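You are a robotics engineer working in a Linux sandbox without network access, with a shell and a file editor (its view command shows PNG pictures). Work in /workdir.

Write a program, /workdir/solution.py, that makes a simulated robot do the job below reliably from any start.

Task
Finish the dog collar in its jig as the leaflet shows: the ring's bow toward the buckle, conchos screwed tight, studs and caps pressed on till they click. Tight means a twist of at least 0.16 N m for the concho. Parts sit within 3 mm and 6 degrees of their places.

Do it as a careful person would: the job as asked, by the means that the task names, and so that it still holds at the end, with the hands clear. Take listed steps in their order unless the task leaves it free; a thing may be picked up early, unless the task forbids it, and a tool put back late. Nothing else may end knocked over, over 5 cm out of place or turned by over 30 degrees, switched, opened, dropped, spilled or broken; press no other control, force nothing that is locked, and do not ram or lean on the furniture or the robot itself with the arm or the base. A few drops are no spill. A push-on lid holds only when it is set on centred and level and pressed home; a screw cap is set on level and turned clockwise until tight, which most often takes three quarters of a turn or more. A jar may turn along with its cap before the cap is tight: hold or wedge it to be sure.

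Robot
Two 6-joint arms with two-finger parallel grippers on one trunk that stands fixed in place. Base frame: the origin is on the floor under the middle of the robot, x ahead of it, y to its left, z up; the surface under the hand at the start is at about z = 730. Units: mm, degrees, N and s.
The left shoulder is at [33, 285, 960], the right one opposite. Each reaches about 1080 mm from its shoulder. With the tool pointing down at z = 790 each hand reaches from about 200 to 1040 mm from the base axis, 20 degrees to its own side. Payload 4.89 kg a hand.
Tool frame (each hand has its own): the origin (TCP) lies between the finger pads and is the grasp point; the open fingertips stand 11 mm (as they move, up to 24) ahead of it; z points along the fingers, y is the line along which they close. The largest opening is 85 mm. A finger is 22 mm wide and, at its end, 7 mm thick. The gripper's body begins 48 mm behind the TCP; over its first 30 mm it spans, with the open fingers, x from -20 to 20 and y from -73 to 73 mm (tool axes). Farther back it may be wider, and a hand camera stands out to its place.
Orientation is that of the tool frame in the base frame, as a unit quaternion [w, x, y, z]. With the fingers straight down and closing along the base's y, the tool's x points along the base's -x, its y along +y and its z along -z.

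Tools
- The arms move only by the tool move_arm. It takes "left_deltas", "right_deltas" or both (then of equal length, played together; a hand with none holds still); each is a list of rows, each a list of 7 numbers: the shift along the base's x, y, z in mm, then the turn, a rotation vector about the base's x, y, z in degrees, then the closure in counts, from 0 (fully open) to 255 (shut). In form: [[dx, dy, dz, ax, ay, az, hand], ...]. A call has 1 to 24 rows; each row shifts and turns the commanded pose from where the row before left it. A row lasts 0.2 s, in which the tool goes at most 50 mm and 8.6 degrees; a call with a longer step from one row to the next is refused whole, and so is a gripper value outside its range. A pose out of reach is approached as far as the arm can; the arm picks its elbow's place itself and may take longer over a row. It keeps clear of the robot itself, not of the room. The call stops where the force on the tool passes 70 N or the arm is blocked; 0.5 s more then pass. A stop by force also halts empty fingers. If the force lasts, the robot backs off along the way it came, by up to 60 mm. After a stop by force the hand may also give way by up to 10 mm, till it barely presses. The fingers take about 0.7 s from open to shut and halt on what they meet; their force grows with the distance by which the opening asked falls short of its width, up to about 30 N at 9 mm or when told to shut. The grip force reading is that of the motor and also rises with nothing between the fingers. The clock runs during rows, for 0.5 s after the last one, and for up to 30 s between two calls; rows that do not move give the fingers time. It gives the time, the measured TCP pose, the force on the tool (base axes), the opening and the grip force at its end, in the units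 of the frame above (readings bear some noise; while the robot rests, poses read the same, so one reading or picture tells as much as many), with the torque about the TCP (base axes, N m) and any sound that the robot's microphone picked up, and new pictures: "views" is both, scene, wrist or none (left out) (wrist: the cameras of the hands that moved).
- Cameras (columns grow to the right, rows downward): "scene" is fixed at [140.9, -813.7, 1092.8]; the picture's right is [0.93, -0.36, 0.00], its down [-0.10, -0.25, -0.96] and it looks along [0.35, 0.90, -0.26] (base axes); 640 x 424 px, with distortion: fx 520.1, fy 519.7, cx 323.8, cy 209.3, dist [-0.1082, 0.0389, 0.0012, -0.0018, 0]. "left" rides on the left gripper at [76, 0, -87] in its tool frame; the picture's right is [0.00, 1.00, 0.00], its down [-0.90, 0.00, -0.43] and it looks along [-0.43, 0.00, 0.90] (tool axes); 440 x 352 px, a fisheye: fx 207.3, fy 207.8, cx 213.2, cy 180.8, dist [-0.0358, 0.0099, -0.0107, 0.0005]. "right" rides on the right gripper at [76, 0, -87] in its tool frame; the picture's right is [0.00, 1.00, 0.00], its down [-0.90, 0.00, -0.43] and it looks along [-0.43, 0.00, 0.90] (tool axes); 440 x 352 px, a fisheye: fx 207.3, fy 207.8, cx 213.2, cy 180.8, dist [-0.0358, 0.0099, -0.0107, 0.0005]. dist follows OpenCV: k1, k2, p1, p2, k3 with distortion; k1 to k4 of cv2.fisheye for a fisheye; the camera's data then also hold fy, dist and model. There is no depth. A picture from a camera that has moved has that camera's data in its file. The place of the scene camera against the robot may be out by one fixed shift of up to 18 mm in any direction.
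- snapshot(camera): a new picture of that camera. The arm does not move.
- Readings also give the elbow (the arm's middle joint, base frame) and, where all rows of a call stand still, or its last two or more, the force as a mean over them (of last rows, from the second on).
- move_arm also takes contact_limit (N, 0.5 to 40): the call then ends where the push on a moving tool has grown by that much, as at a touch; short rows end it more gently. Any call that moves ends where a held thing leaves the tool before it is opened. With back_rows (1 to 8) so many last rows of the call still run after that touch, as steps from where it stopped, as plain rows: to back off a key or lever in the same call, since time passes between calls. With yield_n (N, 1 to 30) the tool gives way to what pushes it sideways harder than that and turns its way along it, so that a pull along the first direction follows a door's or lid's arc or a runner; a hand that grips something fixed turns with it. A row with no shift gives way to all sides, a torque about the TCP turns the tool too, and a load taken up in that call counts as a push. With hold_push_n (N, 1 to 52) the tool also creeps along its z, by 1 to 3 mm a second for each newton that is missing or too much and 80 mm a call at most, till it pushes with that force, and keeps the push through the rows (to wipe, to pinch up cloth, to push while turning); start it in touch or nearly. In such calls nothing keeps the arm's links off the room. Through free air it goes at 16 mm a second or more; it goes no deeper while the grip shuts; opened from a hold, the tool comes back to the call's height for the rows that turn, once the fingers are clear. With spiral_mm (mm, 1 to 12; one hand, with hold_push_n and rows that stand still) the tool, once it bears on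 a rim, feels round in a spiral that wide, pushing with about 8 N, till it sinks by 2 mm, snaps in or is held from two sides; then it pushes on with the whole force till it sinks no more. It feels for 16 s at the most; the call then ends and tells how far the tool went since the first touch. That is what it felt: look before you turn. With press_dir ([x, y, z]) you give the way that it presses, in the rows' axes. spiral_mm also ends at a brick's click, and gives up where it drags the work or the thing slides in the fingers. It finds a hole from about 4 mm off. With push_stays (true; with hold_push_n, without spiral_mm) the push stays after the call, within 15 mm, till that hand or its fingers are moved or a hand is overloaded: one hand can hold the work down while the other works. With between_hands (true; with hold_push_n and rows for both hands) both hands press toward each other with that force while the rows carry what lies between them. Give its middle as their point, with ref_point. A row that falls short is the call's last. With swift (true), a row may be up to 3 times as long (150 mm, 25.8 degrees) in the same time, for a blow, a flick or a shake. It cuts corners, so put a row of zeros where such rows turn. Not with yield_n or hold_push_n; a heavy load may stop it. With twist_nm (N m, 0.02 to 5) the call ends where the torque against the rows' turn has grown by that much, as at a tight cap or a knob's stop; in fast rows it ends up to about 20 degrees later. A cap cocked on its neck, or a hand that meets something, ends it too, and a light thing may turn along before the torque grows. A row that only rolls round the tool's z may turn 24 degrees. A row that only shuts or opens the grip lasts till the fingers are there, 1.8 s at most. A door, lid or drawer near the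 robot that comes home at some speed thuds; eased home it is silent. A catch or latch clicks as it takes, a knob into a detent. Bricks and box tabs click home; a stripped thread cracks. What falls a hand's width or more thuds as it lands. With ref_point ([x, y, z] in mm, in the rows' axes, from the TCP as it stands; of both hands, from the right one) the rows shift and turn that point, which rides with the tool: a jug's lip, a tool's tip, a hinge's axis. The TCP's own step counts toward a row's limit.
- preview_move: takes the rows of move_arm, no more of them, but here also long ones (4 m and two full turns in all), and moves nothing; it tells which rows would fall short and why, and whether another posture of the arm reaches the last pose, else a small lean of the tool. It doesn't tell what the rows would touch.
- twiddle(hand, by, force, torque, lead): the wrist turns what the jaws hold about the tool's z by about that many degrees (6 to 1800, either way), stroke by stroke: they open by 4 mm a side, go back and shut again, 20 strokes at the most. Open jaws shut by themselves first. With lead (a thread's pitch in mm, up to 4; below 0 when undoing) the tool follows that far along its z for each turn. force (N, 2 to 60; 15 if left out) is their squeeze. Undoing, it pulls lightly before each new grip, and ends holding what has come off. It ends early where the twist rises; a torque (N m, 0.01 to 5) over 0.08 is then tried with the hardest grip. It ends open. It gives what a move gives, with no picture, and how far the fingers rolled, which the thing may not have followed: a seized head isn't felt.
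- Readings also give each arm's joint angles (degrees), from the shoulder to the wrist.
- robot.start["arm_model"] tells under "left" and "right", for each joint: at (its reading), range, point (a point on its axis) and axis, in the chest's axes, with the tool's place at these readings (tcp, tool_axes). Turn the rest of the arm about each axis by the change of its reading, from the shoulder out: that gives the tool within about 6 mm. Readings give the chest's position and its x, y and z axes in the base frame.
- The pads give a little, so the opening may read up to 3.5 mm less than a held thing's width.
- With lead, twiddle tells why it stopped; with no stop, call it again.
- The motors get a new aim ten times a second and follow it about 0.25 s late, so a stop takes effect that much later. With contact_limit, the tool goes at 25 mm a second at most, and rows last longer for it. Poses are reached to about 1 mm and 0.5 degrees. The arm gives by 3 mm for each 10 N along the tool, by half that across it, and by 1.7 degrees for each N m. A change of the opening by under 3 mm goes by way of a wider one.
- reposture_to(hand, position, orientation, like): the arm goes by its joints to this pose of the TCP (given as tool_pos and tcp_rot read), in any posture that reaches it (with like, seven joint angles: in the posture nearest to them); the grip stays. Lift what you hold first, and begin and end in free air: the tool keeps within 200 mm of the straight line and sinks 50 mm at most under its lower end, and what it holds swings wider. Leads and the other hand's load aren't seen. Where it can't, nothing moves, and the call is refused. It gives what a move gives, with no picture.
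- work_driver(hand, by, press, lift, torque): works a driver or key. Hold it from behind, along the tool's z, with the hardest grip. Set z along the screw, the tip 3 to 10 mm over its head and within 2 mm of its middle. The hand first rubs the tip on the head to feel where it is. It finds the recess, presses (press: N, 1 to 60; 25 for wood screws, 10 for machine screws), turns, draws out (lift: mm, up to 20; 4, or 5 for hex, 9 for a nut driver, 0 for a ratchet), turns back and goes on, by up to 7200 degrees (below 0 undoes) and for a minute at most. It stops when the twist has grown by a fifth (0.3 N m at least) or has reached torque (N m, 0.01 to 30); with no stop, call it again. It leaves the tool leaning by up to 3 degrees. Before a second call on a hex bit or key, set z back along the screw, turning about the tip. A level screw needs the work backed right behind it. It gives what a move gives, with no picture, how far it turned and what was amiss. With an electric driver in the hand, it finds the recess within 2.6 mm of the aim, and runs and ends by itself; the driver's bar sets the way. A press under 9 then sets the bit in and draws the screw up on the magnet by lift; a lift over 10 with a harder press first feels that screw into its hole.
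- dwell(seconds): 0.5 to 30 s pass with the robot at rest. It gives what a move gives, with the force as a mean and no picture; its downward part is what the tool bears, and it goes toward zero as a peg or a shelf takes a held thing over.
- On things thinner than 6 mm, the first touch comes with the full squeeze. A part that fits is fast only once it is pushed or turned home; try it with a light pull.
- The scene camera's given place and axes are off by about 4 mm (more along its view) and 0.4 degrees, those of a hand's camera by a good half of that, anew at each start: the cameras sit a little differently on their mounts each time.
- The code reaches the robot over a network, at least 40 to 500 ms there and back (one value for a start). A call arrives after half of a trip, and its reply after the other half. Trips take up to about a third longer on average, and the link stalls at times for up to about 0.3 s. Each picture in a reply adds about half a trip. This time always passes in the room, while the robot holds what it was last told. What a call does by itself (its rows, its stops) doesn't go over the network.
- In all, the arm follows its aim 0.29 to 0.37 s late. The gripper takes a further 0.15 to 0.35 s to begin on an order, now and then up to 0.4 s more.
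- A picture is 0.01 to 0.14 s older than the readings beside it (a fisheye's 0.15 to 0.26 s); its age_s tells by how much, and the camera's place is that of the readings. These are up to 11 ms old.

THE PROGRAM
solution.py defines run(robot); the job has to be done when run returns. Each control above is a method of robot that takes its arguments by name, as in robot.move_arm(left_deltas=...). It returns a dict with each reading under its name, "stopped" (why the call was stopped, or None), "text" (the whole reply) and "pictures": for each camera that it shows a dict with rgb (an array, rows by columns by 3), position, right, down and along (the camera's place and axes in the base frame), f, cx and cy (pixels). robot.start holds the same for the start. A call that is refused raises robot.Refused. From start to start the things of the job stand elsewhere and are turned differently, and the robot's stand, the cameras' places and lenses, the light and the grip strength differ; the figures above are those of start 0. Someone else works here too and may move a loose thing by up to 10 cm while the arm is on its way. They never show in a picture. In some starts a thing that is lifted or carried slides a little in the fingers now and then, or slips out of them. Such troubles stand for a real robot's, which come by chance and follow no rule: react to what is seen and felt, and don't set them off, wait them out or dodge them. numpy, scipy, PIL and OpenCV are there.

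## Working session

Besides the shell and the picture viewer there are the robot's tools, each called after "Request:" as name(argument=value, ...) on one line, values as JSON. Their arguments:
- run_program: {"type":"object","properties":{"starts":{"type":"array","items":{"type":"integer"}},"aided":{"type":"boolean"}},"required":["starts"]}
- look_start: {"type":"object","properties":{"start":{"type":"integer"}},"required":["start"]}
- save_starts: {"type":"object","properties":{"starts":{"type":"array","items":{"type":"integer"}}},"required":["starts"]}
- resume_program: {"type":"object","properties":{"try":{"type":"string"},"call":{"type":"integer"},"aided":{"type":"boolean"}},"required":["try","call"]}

Start 0 reads:
time_s: 0.0
left_tool_pos: [526.9, 191.2, 1073.2]
left_tcp_rot: [0.0, 0.0, 1.0, 0.0]
left_ft_force: [0.2, 0.0, 0.0]
left_torque: [0.01, -0.01, 0.02]
left_gripper_width: 85.2
left_grasp_force: 0.1
left_joint angles: [11.2, 2.2, 0.0, 98.0, 100.2, 90.0, 11.2]
left_elbow: [75.1, 412.1, 1384.3]
right_tool_pos: [561.6, -312.0, 1015.4]
right_tcp_rot: [0.0, 0.0, 1.0, 0.0]
right_ft_force: [-0.1, 0.7, 0.3]
right_torque: [-0.03, -0.04, 0.02]
right_gripper_width: 85.2
right_grasp_force: 0.2
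right_joint angles: [-3.0, 3.3, 0.0, 105.6, 108.9, 90.0, -3.0]
right_elbow: [85.5, -413.2, 1387.0]
chest position: [-0.1, -0.0, 960.1]
chest axes: [[1.0, 0.0, 0.0], [0.0, 1.0, 0.0], [0.0, 0.0, 1.0]]
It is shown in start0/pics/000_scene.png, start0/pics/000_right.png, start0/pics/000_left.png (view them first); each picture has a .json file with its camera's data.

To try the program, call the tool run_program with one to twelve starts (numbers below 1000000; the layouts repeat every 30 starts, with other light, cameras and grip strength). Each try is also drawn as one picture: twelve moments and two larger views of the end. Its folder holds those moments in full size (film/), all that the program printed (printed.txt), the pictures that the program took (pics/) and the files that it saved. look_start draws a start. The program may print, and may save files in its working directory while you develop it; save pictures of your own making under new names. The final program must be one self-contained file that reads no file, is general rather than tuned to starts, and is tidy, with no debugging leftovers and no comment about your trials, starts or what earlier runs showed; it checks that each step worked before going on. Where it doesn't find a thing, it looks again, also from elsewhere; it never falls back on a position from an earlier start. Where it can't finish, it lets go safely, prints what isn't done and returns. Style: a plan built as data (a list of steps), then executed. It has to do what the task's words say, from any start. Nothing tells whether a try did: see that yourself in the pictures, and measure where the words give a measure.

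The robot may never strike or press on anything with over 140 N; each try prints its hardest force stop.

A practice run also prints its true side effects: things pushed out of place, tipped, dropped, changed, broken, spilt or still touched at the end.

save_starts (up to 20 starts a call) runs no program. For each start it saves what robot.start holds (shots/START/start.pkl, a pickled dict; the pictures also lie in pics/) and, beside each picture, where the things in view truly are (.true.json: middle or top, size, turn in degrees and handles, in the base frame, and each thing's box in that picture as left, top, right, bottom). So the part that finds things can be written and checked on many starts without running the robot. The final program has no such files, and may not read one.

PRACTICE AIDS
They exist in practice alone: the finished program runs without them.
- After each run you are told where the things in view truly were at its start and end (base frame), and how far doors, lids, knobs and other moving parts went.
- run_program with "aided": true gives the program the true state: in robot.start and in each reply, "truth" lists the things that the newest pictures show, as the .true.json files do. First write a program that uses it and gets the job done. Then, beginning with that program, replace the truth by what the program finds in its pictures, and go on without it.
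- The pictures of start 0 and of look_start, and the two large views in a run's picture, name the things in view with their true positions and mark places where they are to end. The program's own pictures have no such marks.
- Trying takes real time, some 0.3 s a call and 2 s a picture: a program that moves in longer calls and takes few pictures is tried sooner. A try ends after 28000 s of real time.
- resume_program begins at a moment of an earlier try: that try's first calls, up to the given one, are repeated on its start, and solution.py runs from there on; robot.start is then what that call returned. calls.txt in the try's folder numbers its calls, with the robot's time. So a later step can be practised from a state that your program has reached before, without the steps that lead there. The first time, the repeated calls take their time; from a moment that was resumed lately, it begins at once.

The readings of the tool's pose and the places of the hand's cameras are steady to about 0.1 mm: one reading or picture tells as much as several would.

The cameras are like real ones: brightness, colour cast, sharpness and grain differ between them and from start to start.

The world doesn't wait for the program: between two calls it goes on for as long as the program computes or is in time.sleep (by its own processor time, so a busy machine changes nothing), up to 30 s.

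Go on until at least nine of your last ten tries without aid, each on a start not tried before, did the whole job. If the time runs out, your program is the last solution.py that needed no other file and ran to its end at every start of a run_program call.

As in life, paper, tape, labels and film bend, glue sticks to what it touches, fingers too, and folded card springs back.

```bash
cd /workdir; ls -laR . | head -100; for f in start0/pics/*.json; do echo $f; cat $f; echo; done
```

```text
.:
total 16
drwxr-xr-x  4 agent agent 4096 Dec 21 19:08 .
drwxr-xr-x 22 root  root  4096 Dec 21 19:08 ..
drwxr-xr-x  2 agent agent 4096 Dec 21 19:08 pics
drwxr-xr-x  3 agent agent 4096 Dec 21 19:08 start0

./pics:
total 8
drwxr-xr-x 2 agent agent 4096 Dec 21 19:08 .
drwxr-xr-x 4 agent agent 4096 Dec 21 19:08 ..

./start0:
total 12
drwxr-xr-x 3 agent agent 4096 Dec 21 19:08 .
drwxr-xr-x 4 agent agent 4096 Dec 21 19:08 ..
drwxr-xr-x 2 agent agent 4096 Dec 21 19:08 pics

./start0/pics:
total 792
drwxr-xr-x 2 agent agent   4096 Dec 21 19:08 .
drwxr-xr-x 3 agent agent   4096 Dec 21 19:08 ..
-rw-r--r-- 1 agent agent    271 Jan  1  1970 000_left.json
-rw-r--r-- 1 agent agent 230394 Jan  1  1970 000_left.png
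-rw-r--r-- 1 agent agent    272 Jan  1  1970 000_right.json
-rw-r--r-- 1 agent agent 205290 Jan  1  1970 000_right.png
-rw-r--r-- 1 agent agent    275 Jan  1  1970 000_scene.json
-rw-r--r-- 1 agent agent 347105 Jan  1  1970 000_scene.png
start0/pics/000_left.json
{"position": [450.6, 191.6, 1160.0], "right": [-0.0005, 1.0, -0.001], "down": [0.9021, 0.0009, 0.4316], "along": [0.4316, -0.0007, -0.9021], "f": 207.3, "cx": 213.2, "cy": 180.8, "fy": 207.8, "dist": [-0.0358, 0.0099, -0.0107, 0.0005], "model": "fisheye", "age_s": 0.209}
start0/pics/000_right.json
{"position": [486.6, -312.6, 1102.4], "right": [-0.0007, 1.0, -0.0009], "down": [0.9022, 0.001, 0.4314], "along": [0.4314, -0.0005, -0.9022], "f": 207.3, "cx": 213.2, "cy": 180.8, "fy": 207.8, "dist": [-0.0358, 0.0099, -0.0107, 0.0005], "model": "fisheye", "age_s": 0.228}
start0/pics/000_scene.json
{"position": [140.9, -813.7, 1092.8], "right": [0.9312, -0.3646, 0.0], "down": [-0.0965, -0.2464, -0.9644], "along": [0.3516, 0.898, -0.2646], "f": 520.1, "cx": 323.8, "cy": 209.3, "fy": 519.7, "dist": [-0.1082, 0.0389, 0.0012, -0.0018, 0], "model": "radial", "age_s": 0.031}
```

View /workdir/start0/pics/000_scene.png

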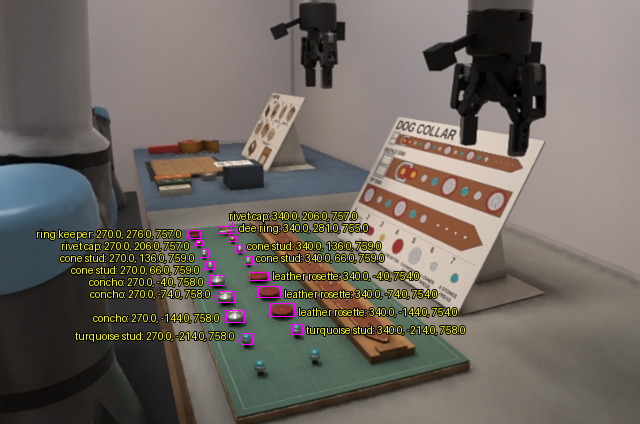

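View /workdir/start0/pics/000_right.png

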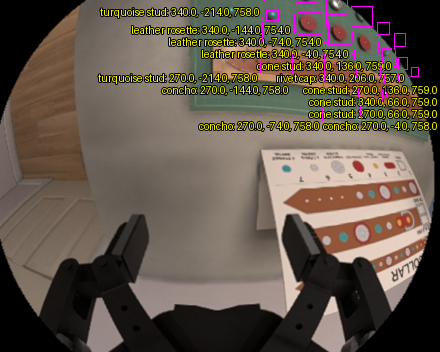

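View /workdir/start0/pics/000_left.png

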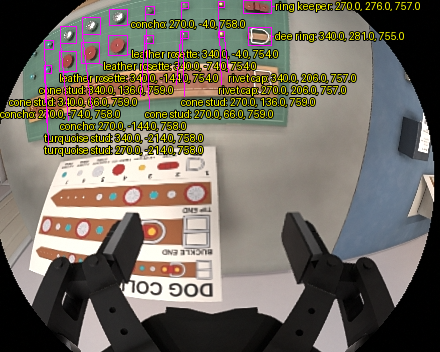

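Request:
save_starts(starts=[0,1,2,3,4,5,6,7,8,9,10,11,12,13,14,15,16,17,18,19])

```text
shots/0: start.pkl, pics/000_scene.true.json, pics/000_right.true.json, pics/000_left.true.json
shots/1: start.pkl, pics/000_scene.true.json, pics/000_right.true.json, pics/000_left.true.json
shots/2: start.pkl, pics/000_scene.true.json, pics/000_right.true.json, pics/000_left.true.json
shots/3: start.pkl, pics/000_scene.true.json, pics/000_right.true.json, pics/000_left.true.json
shots/4: start.pkl, pics/000_scene.true.json, pics/000_right.true.json, pics/000_left.true.json
shots/5: start.pkl, pics/000_scene.true.json, pics/000_right.true.json, pics/000_left.true.json
shots/6: start.pkl, pics/000_scene.true.json, pics/000_right.true.json, pics/000_left.true.json
shots/7: start.pkl, pics/000_scene.true.json, pics/000_right.true.json, pics/000_left.true.json
shots/8: start.pkl, pics/000_scene.true.json, pics/000_right.true.json, pics/000_left.true.json
shots/9: start.pkl, pics/000_scene.true.json, pics/000_right.true.json, pics/000_left.true.json
shots/10: start.pkl, pics/000_scene.true.json, pics/000_right.true.json, pics/000_left.true.json
shots/11: start.pkl, pics/000_scene.true.json, pics/000_right.true.json, pics/000_left.true.json
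shots/12: start.pkl, pics/000_scene.true.json, pics/000_right.true.json, pics/000_left.true.json
shots/13: start.pkl, pics/000_scene.true.json, pics/000_right.true.json, pics/000_left.true.json
shots/14: start.pkl, pics/000_scene.true.json, pics/000_right.true.json, pics/000_left.true.json
shots/15: start.pkl, pics/000_scene.true.json, pics/000_right.true.json, pics/000_left.true.json
shots/16: start.pkl, pics/000_scene.true.json, pics/000_right.true.json, pics/000_left.true.json
shots/17: start.pkl, pics/000_scene.true.json, pics/000_right.true.json, pics/000_left.true.json
shots/18: start.pkl, pics/000_scene.true.json, pics/000_right.true.json, pics/000_left.true.json
shots/19: start.pkl, pics/000_scene.true.json, pics/000_right.true.json, pics/000_left.true.json
```

Request:
look_start(start=1)

```text
time_s: 0.0
left_tool_pos: [700.5, 302.8, 1009.3]
left_tcp_rot: [0.0, 0.0, 1.0, 0.0]
left_ft_force: [-0.3, 0.0, -0.9]
left_torque: [0.0, 0.0, 0.0]
left_gripper_width: 85.5
left_grasp_force: 0.1
left_joint angles: [-1.5, 22.0, 0.0, 83.2, 105.2, 90.0, -1.5]
left_elbow: [221.0, 414.4, 1355.3]
right_tool_pos: [659.8, -286.5, 1048.0]
right_tcp_rot: [0.0, 0.0, 1.0, 0.0]
right_ft_force: [-0.4, 0.3, -0.1]
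right_torque: [0.02, 0.02, -0.01]
right_gripper_width: 85.0
right_grasp_force: 0.1
right_joint angles: [-0.1, 15.8, 0.0, 85.8, 101.6, 90.0, -0.1]
right_elbow: [174.8, -415.2, 1366.0]
chest position: [-0.0, 0.0, 960.1]
chest axes: [[1.0, 0.0, 0.0], [0.0, 1.0, 0.0], [0.0, 0.0, 1.0]]
pictures: runs/002_start1/pics/000_scene.png, runs/002_start1/pics/000_right.png, runs/002_start1/pics/000_left.png
```

```bash
cd /workdir; ls -R shots/0; cat shots/0/pics/000_scene.true.json; echo; cat shots/0/pics/000_left.true.json; python3 -c "
import pickle
d=pickle.load(open('shots/0/start.pkl','rb'))
for k,v in d.items():
    if k=='pictures':
        for c,p in v.items(): print(c,{a:(b.shape if a=='rgb' else b) for a,b in p.items()})
    else: print(k,repr(v))
"; nproc; free -g; python3 -c "import cv2, scipy, numpy; print(cv2.__version__, scipy.__version__, numpy.__version__)"; pip list 2>/dev/null
```

```text
shots/0:
pics
start.pkl

shots/0/pics:
000_left.json
000_left.png
000_left.true.json
000_right.json
000_right.png
000_right.true.json
000_scene.json
000_scene.png
000_scene.true.json
{"time_s": 0.0, "things": [{"name": "dee ring", "centre": [340.0, 281.0, 755.0], "size": [39.0, 37.0, 6.0], "yaw": -90.0, "tilt": 0, "foot_top_z": [752.0, 758.0], "box": [217, 226, 235, 233]}, {"name": "ring keeper", "centre": [270.0, 276.0, 757.0], "size": [50.0, 20.0, 8.0], "yaw": -90.0, "tilt": 0, "foot_top_z": [753.0, 761.0], "box": [188, 230, 200, 238]}, {"name": "leather rosette", "centre": [340.0, -4.0, 754.0], "size": [35.0, 33.0, 3.0], "yaw": -90.0, "tilt": 0, "foot_top_z": [753.0, 756.0], "box": [249, 272, 268, 280]}, {"name": "leather rosette", "centre": [340.0, -74.0, 754.0], "size": [35.0, 33.0, 3.0], "yaw": -90.0, "tilt": 0, "foot_top_z": [753.0, 756.0], "box": [258, 286, 280, 297]},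 {"name": "leather rosette", "centre": [340.0, -144.0, 754.0], "size": [35.0, 33.0, 3.0], "yaw": -90.0, "tilt": 0, "foot_top_z": [753.0, 756.0], "box": [270, 303, 294, 316]}, {"name": "rivet cap", "centre": [340.0, 206.0, 757.0], "size": [12.0, 11.0, 8.0], "yaw": -90.0, "tilt": 0, "foot_top_z": [753.0, 761.0], "box": [229, 236, 236, 241]}, {"name": "rivet cap", "centre": [270.0, 206.0, 757.0], "size": [12.0, 11.0, 8.0], "yaw": -90.0, "tilt": 0, "foot_top_z": [753.0, 761.0], "box": [196, 240, 202, 245]}, {"name": "cone stud", "centre": [340.0, 136.0, 759.0], "size": [13.0, 12.0, 13.0], "yaw": -90.0, "tilt": 0, "foot_top_z": [753.0, 766.0], "box": [236, 245, 243, 252]}, {"name": "cone stud", "centre": [270.0, 136.0, 759.0], "size": [13.0, 12.0, 13.0], "yaw": -90.0, "tilt": 0, "foot_top_z": [753.0, 766.0], "box": [201, 249, 208, 257]}, {"name": "cone stud", "centre": [340.0, 66.0, 759.0], "size": [13.0, 12.0, 13.0], "yaw": -90.0, "tilt": 0, "foot_top_z": [753.0, 766.0], "box": [245, 256, 252, 264]}, {"name": "cone stud", "centre": [270.0, 66.0, 759.0], "size": [13.0, 12.0, 13.0], "yaw": -90.0, "tilt": 0, "foot_top_z": [753.0, 766.0], "box": [206, 261, 214, 269]}, {"name": "concho", "centre": [270.0, -4.0, 758.0], "size": [26.0, 25.0, 11.0], "yaw": -90.0, "tilt": 0, "foot_top_z": [753.0, 764.0], "box": [210, 275, 225, 285]}, {"name": "concho", "centre": [270.0, -74.0, 758.0], "size": [26.0, 25.0, 11.0], "yaw": -90.0, "tilt": 0, "foot_top_z": [753.0, 764.0], "box": [217, 291, 234, 302]}, {"name": "concho", "centre": [270.0, -144.0, 758.0], "size": [26.0, 25.0, 11.0], "yaw": -90.0, "tilt": 0, "foot_top_z": [753.0, 764.0], "box": [226, 310, 244, 322]}, {"name": "turquoise stud", "centre": [340.0, -214.0, 758.0], "size": [14.0, 13.0, 11.0], "yaw": -90.0, "tilt": 0, "foot_top_z":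 [753.0, 764.0], "box": [292, 324, 302, 334]}, {"name": "turquoise stud", "centre": [270.0, -214.0, 758.0], "size": [14.0, 13.0, 11.0], "yaw": -90.0, "tilt": 0, "foot_top_z": [753.0, 764.0], "box": [241, 333, 252, 344]}]}
{"time_s": 0.0, "things": [{"name": "dee ring", "centre": [340.0, 281.0, 755.0], "size": [39.0, 37.0, 6.0], "yaw": -90.0, "tilt": 0, "foot_top_z": [752.0, 758.0], "box": [248, 27, 271, 45]}, {"name": "ring keeper", "centre": [270.0, 276.0, 757.0], "size": [50.0, 20.0, 8.0], "yaw": -90.0, "tilt": 0, "foot_top_z": [753.0, 761.0], "box": [243, 0, 271, 13]}, {"name": "leather rosette", "centre": [340.0, -4.0, 754.0], "size": [35.0, 33.0, 3.0], "yaw": -90.0, "tilt": 0, "foot_top_z": [753.0, 756.0], "box": [108, 35, 127, 55]}, {"name": "leather rosette", "centre": [340.0, -74.0, 754.0], "size": [35.0, 33.0, 3.0], "yaw": -90.0, "tilt": 0, "foot_top_z": [753.0, 756.0], "box": [81, 42, 99, 63]}, {"name": "leather rosette", "centre": [340.0, -144.0, 754.0], "size": [35.0, 33.0, 3.0], "yaw": -90.0, "tilt": 0, "foot_top_z": [753.0, 756.0], "box": [59, 51, 76, 71]}, {"name": "rivet cap", "centre": [340.0, 206.0, 757.0], "size": [12.0, 11.0, 8.0], "yaw": -90.0, "tilt": 0, "foot_top_z": [753.0, 761.0], "box": [218, 31, 224, 37]}, {"name": "rivet cap", "centre": [270.0, 206.0, 757.0], "size": [12.0, 11.0, 8.0], "yaw": -90.0, "tilt": 0, "foot_top_z": [753.0, 761.0], "box": [218, 1, 224, 7]}, {"name": "cone stud", "centre": [340.0, 136.0, 759.0], "size": [13.0, 12.0, 13.0], "yaw": -90.0, "tilt": 0, "foot_top_z": [753.0, 766.0], "box": [180, 31, 188, 38]}, {"name": "cone stud", "centre": [270.0, 136.0, 759.0], "size": [13.0, 12.0, 13.0], "yaw": -90.0, "tilt": 0, "foot_top_z": [753.0, 766.0], "box": [181, 2, 188, 8]}, {"name": "cone stud", "centre": [340.0, 66.0, 759.0], "size":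 [13.0, 12.0, 13.0], "yaw": -90.0, "tilt": 0, "foot_top_z": [753.0, 766.0], "box": [144, 35, 153, 43]}, {"name": "cone stud", "centre": [270.0, 66.0, 759.0], "size": [13.0, 12.0, 13.0], "yaw": -90.0, "tilt": 0, "foot_top_z": [753.0, 766.0], "box": [145, 6, 154, 14]}, {"name": "concho", "centre": [270.0, -4.0, 758.0], "size": [26.0, 25.0, 11.0], "yaw": -90.0, "tilt": 0, "foot_top_z": [753.0, 764.0], "box": [109, 9, 127, 25]}, {"name": "concho", "centre": [270.0, -74.0, 758.0], "size": [26.0, 25.0, 11.0], "yaw": -90.0, "tilt": 0, "foot_top_z": [753.0, 764.0], "box": [82, 17, 100, 34]}, {"name": "concho", "centre": [270.0, -144.0, 758.0], "size": [26.0, 25.0, 11.0], "yaw": -90.0, "tilt": 0, "foot_top_z": [753.0, 764.0], "box": [60, 26, 76, 43]}, {"name": "turquoise stud", "centre": [340.0, -214.0, 758.0], "size": [14.0, 13.0, 11.0], "yaw": -90.0, "tilt": 0, "foot_top_z": [753.0, 764.0], "box": [44, 65, 51, 73]}, {"name": "turquoise stud", "centre": [270.0, -214.0, 758.0], "size": [14.0, 13.0, 11.0], "yaw": -90.0, "tilt": 0, "foot_top_z": [753.0, 764.0], "box": [44, 40, 53, 49]}]}stopped None
text 'time_s: 0.0\nleft_tool_pos: [526.9, 191.2, 1073.2]\nleft_tcp_rot: [0.0, 0.0, 1.0, 0.0]\nleft_ft_force: [0.2, 0.0, 0.0]\nleft_torque: [0.01, -0.01, 0.02]\nleft_gripper_width: 85.2\nleft_grasp_force: 0.1\nleft_joint angles: [11.2, 2.2, 0.0, 98.0, 100.2, 90.0, 11.2]\nleft_elbow: [75.1, 412.1, 1384.3]\nright_tool_pos: [561.6, -312.0, 1015.4]\nright_tcp_rot: [0.0, 0.0, 1.0, 0.0]\nright_ft_force: [-0.1, 0.7, 0.3]\nright_torque: [-0.03, -0.04, 0.02]\nright_gripper_width: 85.2\nright_grasp_force: 0.2\nright_joint angles: [-3.0, 3.3, 0.0, 105.6, 108.9, 90.0, -3.0]\nright_elbow: [85.5, -413.2, 1387.0]\nchest position: [-0.1, -0.0, 960.1]\nchest axes: [[1.0, 0.0, 0.0], [0.0, 1.0, 0.0], [0.0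, 0.0, 1.0]]'
time_s 0.0
left_tool_pos [526.9, 191.2, 1073.2]
left_tcp_rot [0.0, 0.0, 1.0, 0.0]
left_ft_force [0.2, 0.0, 0.0]
left_torque [0.01, -0.01, 0.02]
left_gripper_width 85.2
left_grasp_force 0.1
left_joint angles [11.2, 2.2, 0.0, 98.0, 100.2, 90.0, 11.2]
left_elbow [75.1, 412.1, 1384.3]
right_tool_pos [561.6, -312.0, 1015.4]
right_tcp_rot [0.0, 0.0, 1.0, 0.0]
right_ft_force [-0.1, 0.7, 0.3]
right_torque [-0.03, -0.04, 0.02]
right_gripper_width 85.2
right_grasp_force 0.2
right_joint angles [-3.0, 3.3, 0.0, 105.6, 108.9, 90.0, -3.0]
right_elbow [85.5, -413.2, 1387.0]
chest position [-0.1, -0.0, 960.1]
chest axes [[1.0, 0.0, 0.0], [0.0, 1.0, 0.0], [0.0, 0.0, 1.0]]
scene {'position': array([ 140.9, -813.7, 1092.8]), 'right': array([ 0.9312, -0.3646,  0.    ]), 'down': array([-0.0965, -0.2464, -0.9644]), 'along': array([ 0.3516,  0.898 , -0.2646]), 'f': 520.1, 'cx': 323.8, 'cy': 209.3, 'fy': 519.7, 'dist': array([-0.1082,  0.0389,  0.0012, -0.0018,  0.    ]), 'model': 'radial', 'age_s': 0.031, 'rgb': (424, 640, 3)}
right {'position': array([ 486.6, -312.6, 1102.4]), 'right': array([-7.e-04,  1.e+00, -9.e-04]), 'down': array([0.9022, 0.001 , 0.4314]), 'along': array([ 4.314e-01, -5.000e-04, -9.022e-01]), 'f': 207.3, 'cx': 213.2, 'cy': 180.8, 'fy': 207.8, 'dist': array([-0.0358,  0.0099, -0.0107,  0.0005]), 'model': 'fisheye', 'age_s': 0.228, 'rgb': (352, 440, 3)}
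left {'position': array([ 450.6,  191.6, 1160. ]), 'right': array([-5.e-04,  1.e+00, -1.e-03]), 'down': array([9.021e-01, 9.000e-04, 4.316e-01]), 'along': array([ 4.316e-01, -7.000e-04, -9.021e-01]), 'f': 207.3, 'cx': 213.2, 'cy': 180.8, 'fy': 207.8, 'dist': array([-0.0358,  0.0099, -0.0107,  0.0005]), 'model': 'fisheye', 'age_s': 0.209, 'rgb': (352, 440, 3)}
arm_model {'left': {'at': [11.16, 2.24, 0.0, 97.98, 100.22, 89.99, 11.17], 'range': [[-170.0, 170.0], [-95.0, 112.0], [0.0, 0.0], [2.0, 164.0], [-66.0, 273.0], [-170.0, 170.0], [-175.0, 175.0]], 'point': [[60.0, 420.0, 0.0], [33.3, 284.6, 0.0], [33.3, 284.6, 0.0], [74.9, 409.9, 424.7], [453.4, 335.2, 355.1], [428.8, 210.6, 355.1], [526.9, 191.3, 255.1]], 'axis': [[0.0, 0.0, -1.0], [0.1936, 0.9811, 0.0], [0.0, 0.0, 0.0], [0.1936, 0.9811, 0.0], [-0.1936, -0.9811, 0.0], [0.9811, -0.1936, 0.0001], [0.0, 0.0001, 1.0]], 'slides': [False, False, False, False, False, False, False], 'tcp': [526.9, 191.2, 113.1], 'tool_axes': [[-1.0, 0.0, 0.0], [0.0, 1.0, -0.0001], [0.0, -0.0001, -1.0]]}, 'right': {'at': [-3.01, 3.28, 0.0, 105.58, 108.86, 90.0, -3.01], 'range': [[-170.0, 170.0], [-95.0, 112.0], [0.0, 0.0], [2.0, 164.0], [-66.0, 273.0], [-170.0, 170.0], [-175.0, 175.0]], 'point': [[60.0, -420.0, 0.0], [67.2, -282.2, 0.0], [67.2, -282.2, 0.0], [84.7, -414.3, 424.3], [455.1, -433.8, 297.6], [461.8, -306.9, 297.6], [561.6, -312.2, 197.6]], 'axis': [[0.0, 0.0, 1.0], [0.0525, 0.9986, 0.0], [0.0, 0.0, 0.0], [0.0525, 0.9986, 0.0], [-0.0525, -0.9986, 0.0], [-0.9986, 0.0525, 0.0], [0.0, 0.0, -1.0]], 'slides': [False, False, False, False, False, False, False], 'tcp': [561.6, -312.2, 55.6], 'tool_axes': [[-1.0, 0.0, 0.0], [0.0, 1.0, 0.0], [0.0, 0.0, -1.0]]}}
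2
               total        used        free      shared  buff/cache   available
Mem:               3           0           3           0           0           3
Swap:              0           0           0
4.12.0 1.16.1 2.3.5
```

View /workdir/runs/002_start1/pics/000_scene.png

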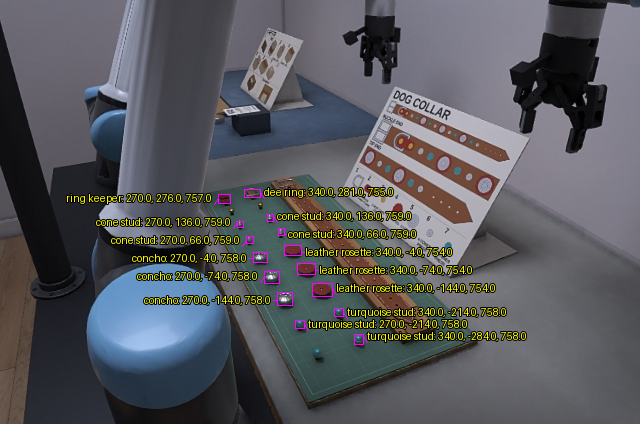

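Request:
save_starts(starts=[20,21,22,23,24,25,26,27,28,29])

```text
shots/20: start.pkl, pics/000_scene.true.json, pics/000_right.true.json, pics/000_left.true.json
shots/21: start.pkl, pics/000_scene.true.json, pics/000_right.true.json, pics/000_left.true.json
shots/22: start.pkl, pics/000_scene.true.json, pics/000_right.true.json, pics/000_left.true.json
shots/23: start.pkl, pics/000_scene.true.json, pics/000_right.true.json, pics/000_left.true.json
shots/24: start.pkl, pics/000_scene.true.json, pics/000_right.true.json, pics/000_left.true.json
shots/25: start.pkl, pics/000_scene.true.json, pics/000_right.true.json, pics/000_left.true.json
shots/26: start.pkl, pics/000_scene.true.json, pics/000_right.true.json, pics/000_left.true.json
shots/27: start.pkl, pics/000_scene.true.json, pics/000_right.true.json, pics/000_left.true.json
shots/28: start.pkl, pics/000_scene.true.json, pics/000_right.true.json, pics/000_left.true.json
shots/29: start.pkl, pics/000_scene.true.json, pics/000_right.true.json, pics/000_left.true.json
```

```bash
cd /workdir; python3 -c "
import json,glob,pickle
for s in range(30):
    T={}
    for f in glob.glob(f'shots/{s}/pics/*.true.json'):
        for t in json.load(open(f))['things']:
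            T[(t['name'],tuple(t['centre']))]=t
    d=pickle.load(open(f'shots/{s}/start.pkl','rb'))
    print(s,d['left_tool_pos'],d['right_tool_pos'],d['chest position'],len(T))
    print('   ',[(k[0][:6],*[int(x) for x in k[1]],int(t['yaw'])) for k,t in sorted(T.items())])
"
python3 -c "
import cv2,numpy as np
ims=[cv2.resize(cv2.imread(f'/workdir/shots/{s}/pics/000_scene.png'),None,fx=0.6,fy=0.6,interpolation=cv2.INTER_AREA) for s in range(20)]
print([i.shape for i in ims])
cv2.imwrite('/workdir/pics/scenes.png',np.vstack([np.hstack(ims[i*4:i*4+4]) for i in range(5)]))
"
```

```text
0 [526.9, 191.2, 1073.2] [561.6, -312.0, 1015.4] [-0.1, -0.0, 960.1] 16
    [('concho', 270, -144, 758, -90), ('concho', 270, -74, 758, -90), ('concho', 270, -4, 758, -90), ('cone s', 270, 66, 759, -90), ('cone s', 270, 136, 759, -90), ('cone s', 340, 66, 759, -90), ('cone s', 340, 136, 759, -90), ('dee ri', 340, 281, 755, -90), ('leathe', 340, -144, 754, -90), ('leathe', 340, -74, 754, -90), ('leathe', 340, -4, 754, -90), ('ring k', 270, 276, 757, -90), ('rivet ', 270, 206, 757, -90), ('rivet ', 340, 206, 757, -90), ('turquo', 270, -214, 758, -90), ('turquo', 340, -214, 758, -90)]
1 [700.5, 302.8, 1009.3] [659.8, -286.5, 1048.0] [-0.0, 0.0, 960.1] 16
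    [('concho', 270, -144, 758, -90), ('concho', 270, -74, 758, -90), ('concho', 270, -4, 758, -90), ('cone s', 270, 66, 759, -90), ('cone s', 270, 136, 759, -90), ('cone s', 340, 66, 759, -90), ('cone s', 340, 136, 759, -90), ('dee ri', 340, 281, 755, -90), ('leathe', 340, -144, 754, -90), ('leathe', 340, -74, 754, -90), ('leathe', 340, -4, 754, -90), ('ring k', 270, 276, 757, -90), ('rivet ', 340, 206, 757, -90), ('turquo', 270, -214, 758, -90), ('turquo', 340, -284, 758, -90), ('turquo', 340, -214, 758, -90)]
2 [587.3, 277.3, 1078.1] [602.4, -343.1, 996.9] [0.0, 0.1, 960.2] 16
    [('concho', 270, -144, 758, -90), ('concho', 270, -74, 758, -90), ('concho', 270, -4, 758, -90), ('cone s', 270, 66, 759, -90), ('cone s', 270, 136, 759, -90), ('cone s', 340, 66, 759, -90), ('cone s', 340, 136, 759, -90), ('dee ri', 340, 281, 755, -90), ('leathe', 340, -144, 754, -90), ('leathe', 340, -74, 754, -90), ('leathe', 340, -4, 754, -90), ('ring k', 270, 276, 757, -90), ('rivet ', 270, 206, 757, -90), ('rivet ', 340, 206, 757, -90), ('turquo', 270, -214, 758, -90), ('turquo', 340, -214, 758, -90)]
3 [540.8, 147.1, 1066.3] [640.3, -271.6, 1064.2] [0.2, -0.0, 960.0] 16
    [('concho', 270, -144, 758, -90), ('concho', 270, -74, 758, -90), ('concho', 270, -4, 758, -90), ('cone s', 270, 66, 759, -90), ('cone s', 270, 136, 759, -90), ('cone s', 340, 66, 759, -90), ('cone s', 340, 136, 759, -90), ('dee ri', 340, 281, 755, -90), ('leathe', 340, -144, 754, -90), ('leathe', 340, -74, 754, -90), ('leathe', 340, -4, 754, -90), ('ring k', 270, 276, 757, -90), ('rivet ', 270, 206, 757, -90), ('rivet ', 340, 206, 757, -90), ('turquo', 270, -214, 758, -90), ('turquo', 340, -214, 758, -90)]
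4 [529.4, 183.5, 1077.0] [614.2, -224.9, 1053.4] [-0.1, -0.2, 959.9] 16
    [('concho', 270, -144, 758, -90), ('concho', 270, -74, 758, -90), ('concho', 270, -4, 758, -90), ('cone s', 270, 66, 759, -90), ('cone s', 270, 136, 759, -90), ('cone s', 340, 66, 759, -90), ('cone s', 340, 136, 759, -90), ('dee ri', 340, 281, 755, -90), ('leathe', 340, -144, 754, -90), ('leathe', 340, -74, 754, -90), ('leathe', 340, -4, 754, -90), ('ring k', 270, 276, 757, -90), ('rivet ', 270, 206, 757, -90), ('rivet ', 340, 206, 757, -90), ('turquo', 270, -214, 758, -90), ('turquo', 340, -214, 758, -90)]
5 [624.1, 206.3, 1096.4] [509.1, -234.4, 1002.8] [-0.2, 0.2, 959.8] 16
    [('concho', 270, -144, 758, -90), ('concho', 270, -74, 758, -90), ('concho', 270, -4, 758, -90), ('cone s', 270, 66, 759, -90), ('cone s', 270, 136, 759, -90), ('cone s', 340, 66, 759, -90), ('cone s', 340, 136, 759, -90), ('dee ri', 340, 281, 755, -90), ('leathe', 340, -144, 754, -90), ('leathe', 340, -74, 754, -90), ('leathe', 340, -4, 754, -90), ('ring k', 270, 276, 757, -90), ('rivet ', 270, 206, 757, -90), ('rivet ', 340, 206, 757, -90), ('turquo', 270, -214, 758, -90), ('turquo', 340, -214, 758, -90)]
6 [522.9, 202.2, 1035.9] [521.0, -293.7, 1052.1] [-0.0, -0.0, 960.0] 16
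    [('concho', 270, -144, 758, -90), ('concho', 270, -74, 758, -90), ('concho', 270, -4, 758, -90), ('cone s', 270, 66, 759, -90), ('cone s', 270, 136, 759, -90), ('cone s', 340, 66, 759, -90), ('cone s', 340, 136, 759, -90), ('dee ri', 340, 281, 755, -90), ('leathe', 340, -144, 754, -90), ('leathe', 340, -74, 754, -90), ('leathe', 340, -4, 754, -90), ('ring k', 270, 276, 757, -90), ('rivet ', 270, 206, 757, -90), ('rivet ', 340, 206, 757, -90), ('turquo', 270, -214, 758, -90), ('turquo', 340, -214, 758, -90)]
7 [624.6, 287.5, 1047.6] [521.8, -204.5, 1037.6] [0.0, -0.1, 960.1] 16
    [('concho', 270, -94, 758, -90), ('concho', 270, -24, 758, -90), ('concho', 270, 46, 758, -90), ('cone s', 270, 116, 759, -90), ('cone s', 270, 186, 759, -90), ('cone s', 340, 116, 759, -90), ('cone s', 340, 186, 759, -90), ('dee ri', 340, 331, 755, -90), ('leathe', 340, -94, 754, -90), ('leathe', 340, -24, 754, -90), ('leathe', 340, 46, 754, -90), ('ring k', 270, 326, 757, -90), ('rivet ', 270, 256, 757, -90), ('rivet ', 340, 256, 757, -90), ('turquo', 270, -164, 758, -90), ('turquo', 340, -164, 758, -90)]
8 [563.9, 225.7, 1085.6] [640.7, -288.0, 1092.3] [0.1, -0.1, 960.0] 16
    [('concho', 270, -144, 758, -90), ('concho', 270, -74, 758, -90), ('concho', 270, -4, 758, -90), ('cone s', 270, 66, 759, -90), ('cone s', 270, 136, 759, -90), ('cone s', 340, 66, 759, -90), ('cone s', 340, 136, 759, -90), ('dee ri', 340, 281, 755, -90), ('leathe', 340, -144, 754, -90), ('leathe', 340, -74, 754, -90), ('leathe', 340, -4, 754, -90), ('ring k', 270, 276, 757, -90), ('rivet ', 270, 206, 757, -90), ('rivet ', 340, 206, 757, -90), ('turquo', 270, -214, 758, -90), ('turquo', 340, -214, 758, -90)]
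9 [558.5, 46.9, 1088.7] [492.9, -449.2, 1052.4] [-0.0, -0.1, 960.0] 16
    [('concho', 320, -244, 758, -90), ('concho', 320, -174, 758, -90), ('concho', 320, -104, 758, -90), ('cone s', 320, -34, 759, -90), ('cone s', 320, 36, 759, -90), ('cone s', 390, -34, 759, -90), ('cone s', 390, 36, 759, -90), ('dee ri', 390, 181, 755, -90), ('leathe', 390, -244, 754, -90), ('leathe', 390, -174, 754, -90), ('leathe', 390, -104, 754, -90), ('ring k', 320, 176, 757, -90), ('rivet ', 320, 106, 757, -90), ('rivet ', 390, 106, 757, -90), ('turquo', 320, -314, 758, -90), ('turquo', 390, -314, 758, -90)]
10 [669.2, 436.9, 1048.9] [661.8, -143.7, 993.8] [-0.2, 0.1, 960.0] 16
    [('concho', 270, -44, 758, -90), ('concho', 270, 26, 758, -90), ('concho', 270, 96, 758, -90), ('cone s', 270, 166, 759, -90), ('cone s', 270, 236, 759, -90), ('cone s', 340, 166, 759, -90), ('cone s', 340, 236, 759, -90), ('dee ri', 340, 381, 755, -90), ('leathe', 340, -44, 754, -90), ('leathe', 340, 26, 754, -90), ('leathe', 340, 96, 754, -90), ('ring k', 270, 376, 757, -90), ('rivet ', 270, 306, 757, -90), ('rivet ', 340, 306, 757, -90), ('turquo', 270, -114, 758, -90), ('turquo', 340, -114, 758, -90)]
11 [581.2, 397.1, 1037.0] [541.8, -144.4, 1023.1] [-0.1, -0.2, 960.1] 16
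    [('concho', 320, -44, 758, -90), ('concho', 320, 26, 758, -90), ('concho', 320, 96, 758, -90), ('cone s', 320, 166, 759, -90), ('cone s', 320, 236, 759, -90), ('cone s', 390, 166, 759, -90), ('cone s', 390, 236, 759, -90), ('dee ri', 390, 381, 755, -90), ('leathe', 390, -44, 754, -90), ('leathe', 390, 26, 754, -90), ('leathe', 390, 96, 754, -90), ('ring k', 320, 376, 757, -90), ('rivet ', 320, 306, 757, -90), ('rivet ', 390, 306, 757, -90), ('turquo', 320, -114, 758, -90), ('turquo', 390, -114, 758, -90)]
12 [536.6, 162.1, 1087.1] [573.7, -261.2, 998.2] [0.3, -0.0, 959.9] 16
    [('concho', 270, -144, 758, -90), ('concho', 270, -74, 758, -90), ('concho', 270, -4, 758, -90), ('cone s', 270, 66, 759, -90), ('cone s', 270, 136, 759, -90), ('cone s', 340, 66, 759, -90), ('cone s', 340, 136, 759, -90), ('dee ri', 340, 281, 755, -90), ('leathe', 340, -144, 754, -90), ('leathe', 340, -74, 754, -90), ('leathe', 340, -4, 754, -90), ('ring k', 270, 276, 757, -90), ('rivet ', 270, 206, 757, -90), ('rivet ', 340, 206, 757, -90), ('turquo', 270, -214, 758, -90), ('turquo', 340, -214, 758, -90)]
13 [629.4, 352.4, 1018.3] [548.0, -118.7, 1039.9] [0.0, -0.1, 960.1] 16
    [('concho', 320, -94, 758, -90), ('concho', 320, -24, 758, -90), ('concho', 320, 46, 758, -90), ('cone s', 320, 116, 759, -90), ('cone s', 320, 186, 759, -90), ('cone s', 390, 116, 759, -90), ('cone s', 390, 186, 759, -90), ('dee ri', 390, 331, 755, -90), ('leathe', 390, -94, 754, -90), ('leathe', 390, -24, 754, -90), ('leathe', 390, 46, 754, -90), ('ring k', 320, 326, 757, -90), ('rivet ', 320, 256, 757, -90), ('rivet ', 390, 256, 757, -90), ('turquo', 320, -164, 758, -90), ('turquo', 390, -164, 758, -90)]
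14 [552.1, 95.5, 1090.5] [590.5, -453.8, 1095.3] [0.1, -0.0, 960.2] 16
    [('concho', 270, -194, 758, -90), ('concho', 270, -124, 758, -90), ('concho', 270, -54, 758, -90), ('cone s', 270, 16, 759, -90), ('cone s', 270, 86, 759, -90), ('cone s', 340, 16, 759, -90), ('cone s', 340, 86, 759, -90), ('dee ri', 340, 231, 755, -90), ('leathe', 340, -194, 754, -90), ('leathe', 340, -124, 754, -90), ('leathe', 340, -54, 754, -90), ('ring k', 270, 226, 757, -90), ('rivet ', 270, 156, 757, -90), ('rivet ', 340, 156, 757, -90), ('turquo', 270, -264, 758, -90), ('turquo', 340, -264, 758, -90)]
15 [592.2, 221.7, 1069.8] [616.3, -315.6, 992.7] [0.1, 0.1, 960.0] 16
    [('concho', 320, -144, 758, -90), ('concho', 320, -74, 758, -90), ('concho', 320, -4, 758, -90), ('cone s', 320, 66, 759, -90), ('cone s', 320, 136, 759, -90), ('cone s', 390, 66, 759, -90), ('cone s', 390, 136, 759, -90), ('dee ri', 390, 281, 755, -90), ('leathe', 390, -144, 754, -90), ('leathe', 390, -74, 754, -90), ('leathe', 390, -4, 754, -90), ('ring k', 320, 276, 757, -90), ('rivet ', 320, 206, 757, -90), ('rivet ', 390, 206, 757, -90), ('turquo', 320, -214, 758, -90), ('turquo', 390, -214, 758, -90)]
16 [579.6, 247.9, 1082.8] [644.4, -387.9, 1069.8] [-0.1, 0.1, 959.9] 16
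    [('concho', 270, -144, 758, -90), ('concho', 270, -74, 758, -90), ('concho', 270, -4, 758, -90), ('cone s', 270, 66, 759, -90), ('cone s', 270, 136, 759, -90), ('cone s', 340, 66, 759, -90), ('cone s', 340, 136, 759, -90), ('dee ri', 340, 281, 755, -90), ('leathe', 340, -144, 754, -90), ('leathe', 340, -74, 754, -90), ('leathe', 340, -4, 754, -90), ('ring k', 270, 276, 757, -90), ('rivet ', 270, 206, 757, -90), ('rivet ', 340, 206, 757, -90), ('turquo', 270, -214, 758, -90), ('turquo', 340, -214, 758, -90)]
17 [667.4, 390.3, 1042.8] [545.5, -128.0, 1082.2] [0.2, -0.1, 960.1] 16
    [('concho', 270, -94, 758, -90), ('concho', 270, -24, 758, -90), ('concho', 270, 46, 758, -90), ('cone s', 270, 116, 759, -90), ('cone s', 270, 186, 759, -90), ('cone s', 340, 116, 759, -90), ('cone s', 340, 186, 759, -90), ('dee ri', 340, 331, 755, -90), ('leathe', 340, -94, 754, -90), ('leathe', 340, -24, 754, -90), ('leathe', 340, 46, 754, -90), ('ring k', 270, 326, 757, -90), ('rivet ', 270, 256, 757, -90), ('rivet ', 340, 256, 757, -90), ('turquo', 270, -164, 758, -90), ('turquo', 340, -164, 758, -90)]
18 [541.0, 146.7, 1049.3] [634.6, -316.1, 1043.4] [0.0, -0.1, 960.0] 16
    [('concho', 270, -144, 758, -90), ('concho', 270, -74, 758, -90), ('concho', 270, -4, 758, -90), ('cone s', 270, 66, 759, -90), ('cone s', 270, 136, 759, -90), ('cone s', 340, 66, 759, -90), ('cone s', 340, 136, 759, -90), ('dee ri', 340, 281, 755, -90), ('leathe', 340, -144, 754, -90), ('leathe', 340, -74, 754, -90), ('leathe', 340, -4, 754, -90), ('ring k', 270, 276, 757, -90), ('rivet ', 270, 206, 757, -90), ('rivet ', 340, 206, 757, -90), ('turquo', 270, -214, 758, -90), ('turquo', 340, -214, 758, -90)]
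19 [512.0, 228.3, 1049.9] [520.1, -209.0, 1061.6] [0.0, 0.1, 960.0] 16
    [('concho', 320, -94, 758, -90), ('concho', 320, -24, 758, -90), ('concho', 320, 46, 758, -90), ('cone s', 320, 116, 759, -90), ('cone s', 320, 186, 759, -90), ('cone s', 390, 116, 759, -90), ('cone s', 390, 186, 759, -90), ('dee ri', 390, 331, 755, -90), ('leathe', 390, -94, 754, -90), ('leathe', 390, -24, 754, -90), ('leathe', 390, 46, 754, -90), ('ring k', 320, 326, 757, -90), ('rivet ', 320, 256, 757, -90), ('rivet ', 390, 256, 757, -90), ('turquo', 320, -164, 758, -90), ('turquo', 390, -164, 758, -90)]
20 [543.8, 135.9, 1084.9] [543.6, -435.1, 1079.3] [0.0, 0.1, 959.9] 16
    [('concho', 270, -194, 758, -90), ('concho', 270, -124, 758, -90), ('concho', 270, -54, 758, -90), ('cone s', 270, 16, 759, -90), ('cone s', 270, 86, 759, -90), ('cone s', 340, 16, 759, -90), ('cone s', 340, 86, 759, -90), ('dee ri', 340, 231, 755, -90), ('leathe', 340, -194, 754, -90), ('leathe', 340, -124, 754, -90), ('leathe', 340, -54, 754, -90), ('ring k', 270, 226, 757, -90), ('rivet ', 270, 156, 757, -90), ('rivet ', 340, 156, 757, -90), ('turquo', 270, -264, 758, -90), ('turquo', 340, -264, 758, -90)]
21 [638.5, 417.8, 1088.2] [556.2, -68.9, 1072.9] [0.0, 0.1, 960.1] 16
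    [('concho', 370, -44, 758, -90), ('concho', 370, 26, 758, -90), ('concho', 370, 96, 758, -90), ('cone s', 370, 166, 759, -90), ('cone s', 370, 236, 759, -90), ('cone s', 440, 166, 759, -90), ('cone s', 440, 236, 759, -90), ('dee ri', 440, 381, 755, -90), ('leathe', 440, -44, 754, -90), ('leathe', 440, 26, 754, -90), ('leathe', 440, 96, 754, -90), ('ring k', 370, 376, 757, -90), ('rivet ', 370, 306, 757, -90), ('rivet ', 440, 306, 757, -90), ('turquo', 370, -114, 758, -90), ('turquo', 440, -114, 758, -90)]
22 [525.2, 196.0, 1076.0] [672.4, -313.9, 1025.3] [0.2, -0.1, 960.1] 16
    [('concho', 270, -144, 758, -90), ('concho', 270, -74, 758, -90), ('concho', 270, -4, 758, -90), ('cone s', 270, 66, 759, -90), ('cone s', 270, 136, 759, -90), ('cone s', 340, 66, 759, -90), ('cone s', 340, 136, 759, -90), ('dee ri', 340, 281, 755, -90), ('leathe', 340, -144, 754, -90), ('leathe', 340, -74, 754, -90), ('leathe', 340, -4, 754, -90), ('ring k', 270, 276, 757, -90), ('rivet ', 270, 206, 757, -90), ('rivet ', 340, 206, 757, -90), ('turquo', 270, -214, 758, -90), ('turquo', 340, -214, 758, -90)]
23 [585.1, 239.1, 1065.7] [586.4, -265.3, 1017.3] [-0.1, 0.1, 960.0] 16
    [('concho', 370, -144, 758, -90), ('concho', 370, -74, 758, -90), ('concho', 370, -4, 758, -90), ('cone s', 370, 66, 759, -90), ('cone s', 370, 136, 759, -90), ('cone s', 440, 66, 759, -90), ('cone s', 440, 136, 759, -90), ('dee ri', 440, 281, 755, -90), ('leathe', 440, -144, 754, -90), ('leathe', 440, -74, 754, -90), ('leathe', 440, -4, 754, -90), ('ring k', 370, 276, 757, -90), ('rivet ', 370, 206, 757, -90), ('rivet ', 440, 206, 757, -90), ('turquo', 370, -214, 758, -90), ('turquo', 440, -214, 758, -90)]
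24 [671.4, 229.6, 1014.5] [678.3, -349.0, 1031.5] [0.3, 0.1, 960.0] 16
    [('concho', 270, -144, 758, -90), ('concho', 270, -74, 758, -90), ('concho', 270, -4, 758, -90), ('cone s', 270, 66, 759, -90), ('cone s', 270, 136, 759, -90), ('cone s', 340, 66, 759, -90), ('cone s', 340, 136, 759, -90), ('dee ri', 340, 281, 755, -90), ('leathe', 340, -144, 754, -90), ('leathe', 340, -74, 754, -90), ('leathe', 340, -4, 754, -90), ('ring k', 270, 276, 757, -90), ('rivet ', 270, 206, 757, -90), ('rivet ', 340, 206, 757, -90), ('turquo', 270, -214, 758, -90), ('turquo', 340, -214, 758, -90)]
25 [588.5, 271.2, 1001.5] [701.0, -364.6, 1011.7] [-0.2, 0.1, 960.1] 16
    [('concho', 270, -144, 758, -90), ('concho', 270, -74, 758, -90), ('concho', 270, -4, 758, -90), ('cone s', 270, 66, 759, -90), ('cone s', 270, 136, 759, -90), ('cone s', 340, 66, 759, -90), ('cone s', 340, 136, 759, -90), ('dee ri', 340, 281, 755, -90), ('leathe', 340, -144, 754, -90), ('leathe', 340, -74, 754, -90), ('leathe', 340, -4, 754, -90), ('ring k', 270, 276, 757, -90), ('rivet ', 270, 206, 757, -90), ('rivet ', 340, 206, 757, -90), ('turquo', 270, -214, 758, -90), ('turquo', 340, -214, 758, -90)]
26 [634.1, 129.3, 993.5] [530.0, -305.3, 1072.6] [-0.0, -0.3, 959.9] 16
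    [('concho', 370, -194, 758, -90), ('concho', 370, -124, 758, -90), ('concho', 370, -54, 758, -90), ('cone s', 370, 16, 759, -90), ('cone s', 370, 86, 759, -90), ('cone s', 440, 16, 759, -90), ('cone s', 440, 86, 759, -90), ('dee ri', 440, 231, 755, -90), ('leathe', 440, -194, 754, -90), ('leathe', 440, -124, 754, -90), ('leathe', 440, -54, 754, -90), ('ring k', 370, 226, 757, -90), ('rivet ', 370, 156, 757, -90), ('rivet ', 440, 156, 757, -90), ('turquo', 370, -264, 758, -90), ('turquo', 440, -264, 758, -90)]
27 [598.3, 251.3, 1032.6] [601.0, -303.9, 1048.1] [0.2, 0.1, 959.8] 16
    [('concho', 270, -144, 758, -90), ('concho', 270, -74, 758, -90), ('concho', 270, -4, 758, -90), ('cone s', 270, 66, 759, -90), ('cone s', 270, 136, 759, -90), ('cone s', 340, 66, 759, -90), ('cone s', 340, 136, 759, -90), ('dee ri', 340, 281, 755, -90), ('leathe', 340, -144, 754, -90), ('leathe', 340, -74, 754, -90), ('leathe', 340, -4, 754, -90), ('ring k', 270, 276, 757, -90), ('rivet ', 270, 206, 757, -90), ('rivet ', 340, 206, 757, -90), ('turquo', 270, -214, 758, -90), ('turquo', 340, -214, 758, -90)]
28 [573.1, 213.3, 1015.9] [581.9, -230.4, 1045.9] [0.1, 0.1, 959.8] 16
    [('concho', 270, -144, 758, -90), ('concho', 270, -74, 758, -90), ('concho', 270, -4, 758, -90), ('cone s', 270, 66, 759, -90), ('cone s', 270, 136, 759, -90), ('cone s', 340, 66, 759, -90), ('cone s', 340, 136, 759, -90), ('dee ri', 340, 281, 755, -90), ('leathe', 340, -144, 754, -90), ('leathe', 340, -74, 754, -90), ('leathe', 340, -4, 754, -90), ('ring k', 270, 276, 757, -90), ('rivet ', 270, 206, 757, -90), ('rivet ', 340, 206, 757, -90), ('turquo', 270, -214, 758, -90), ('turquo', 340, -214, 758, -90)]
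29 [687.4, 324.6, 1011.8] [566.8, -208.2, 1081.0] [-0.1, 0.0, 959.9] 16
    [('concho', 270, -144, 758, -90), ('concho', 270, -74, 758, -90), ('concho', 270, -4, 758, -90), ('cone s', 270, 66, 759, -90), ('cone s', 270, 136, 759, -90), ('cone s', 340, 66, 759, -90), ('cone s', 340, 136, 759, -90), ('dee ri', 340, 281, 755, -90), ('leathe', 340, -144, 754, -90), ('leathe', 340, -74, 754, -90), ('leathe', 340, -4, 754, -90), ('ring k', 270, 276, 757, -90), ('rivet ', 270, 206, 757, -90), ('rivet ', 340, 206, 757, -90), ('turquo', 270, -214, 758, -90), ('turquo', 340, -214, 758, -90)]
[(254, 384, 3), (254, 384, 3), (254, 384, 3), (254, 384, 3), (254, 384, 3), (254, 384, 3), (254, 384, 3), (254, 384, 3), (254, 384, 3), (254, 384, 3), (254, 384, 3), (254, 384, 3), (254, 384, 3), (254, 384, 3), (254, 384, 3), (254, 384, 3), (254, 384, 3), (254, 384, 3), (254, 384, 3), (254, 384, 3)]
```

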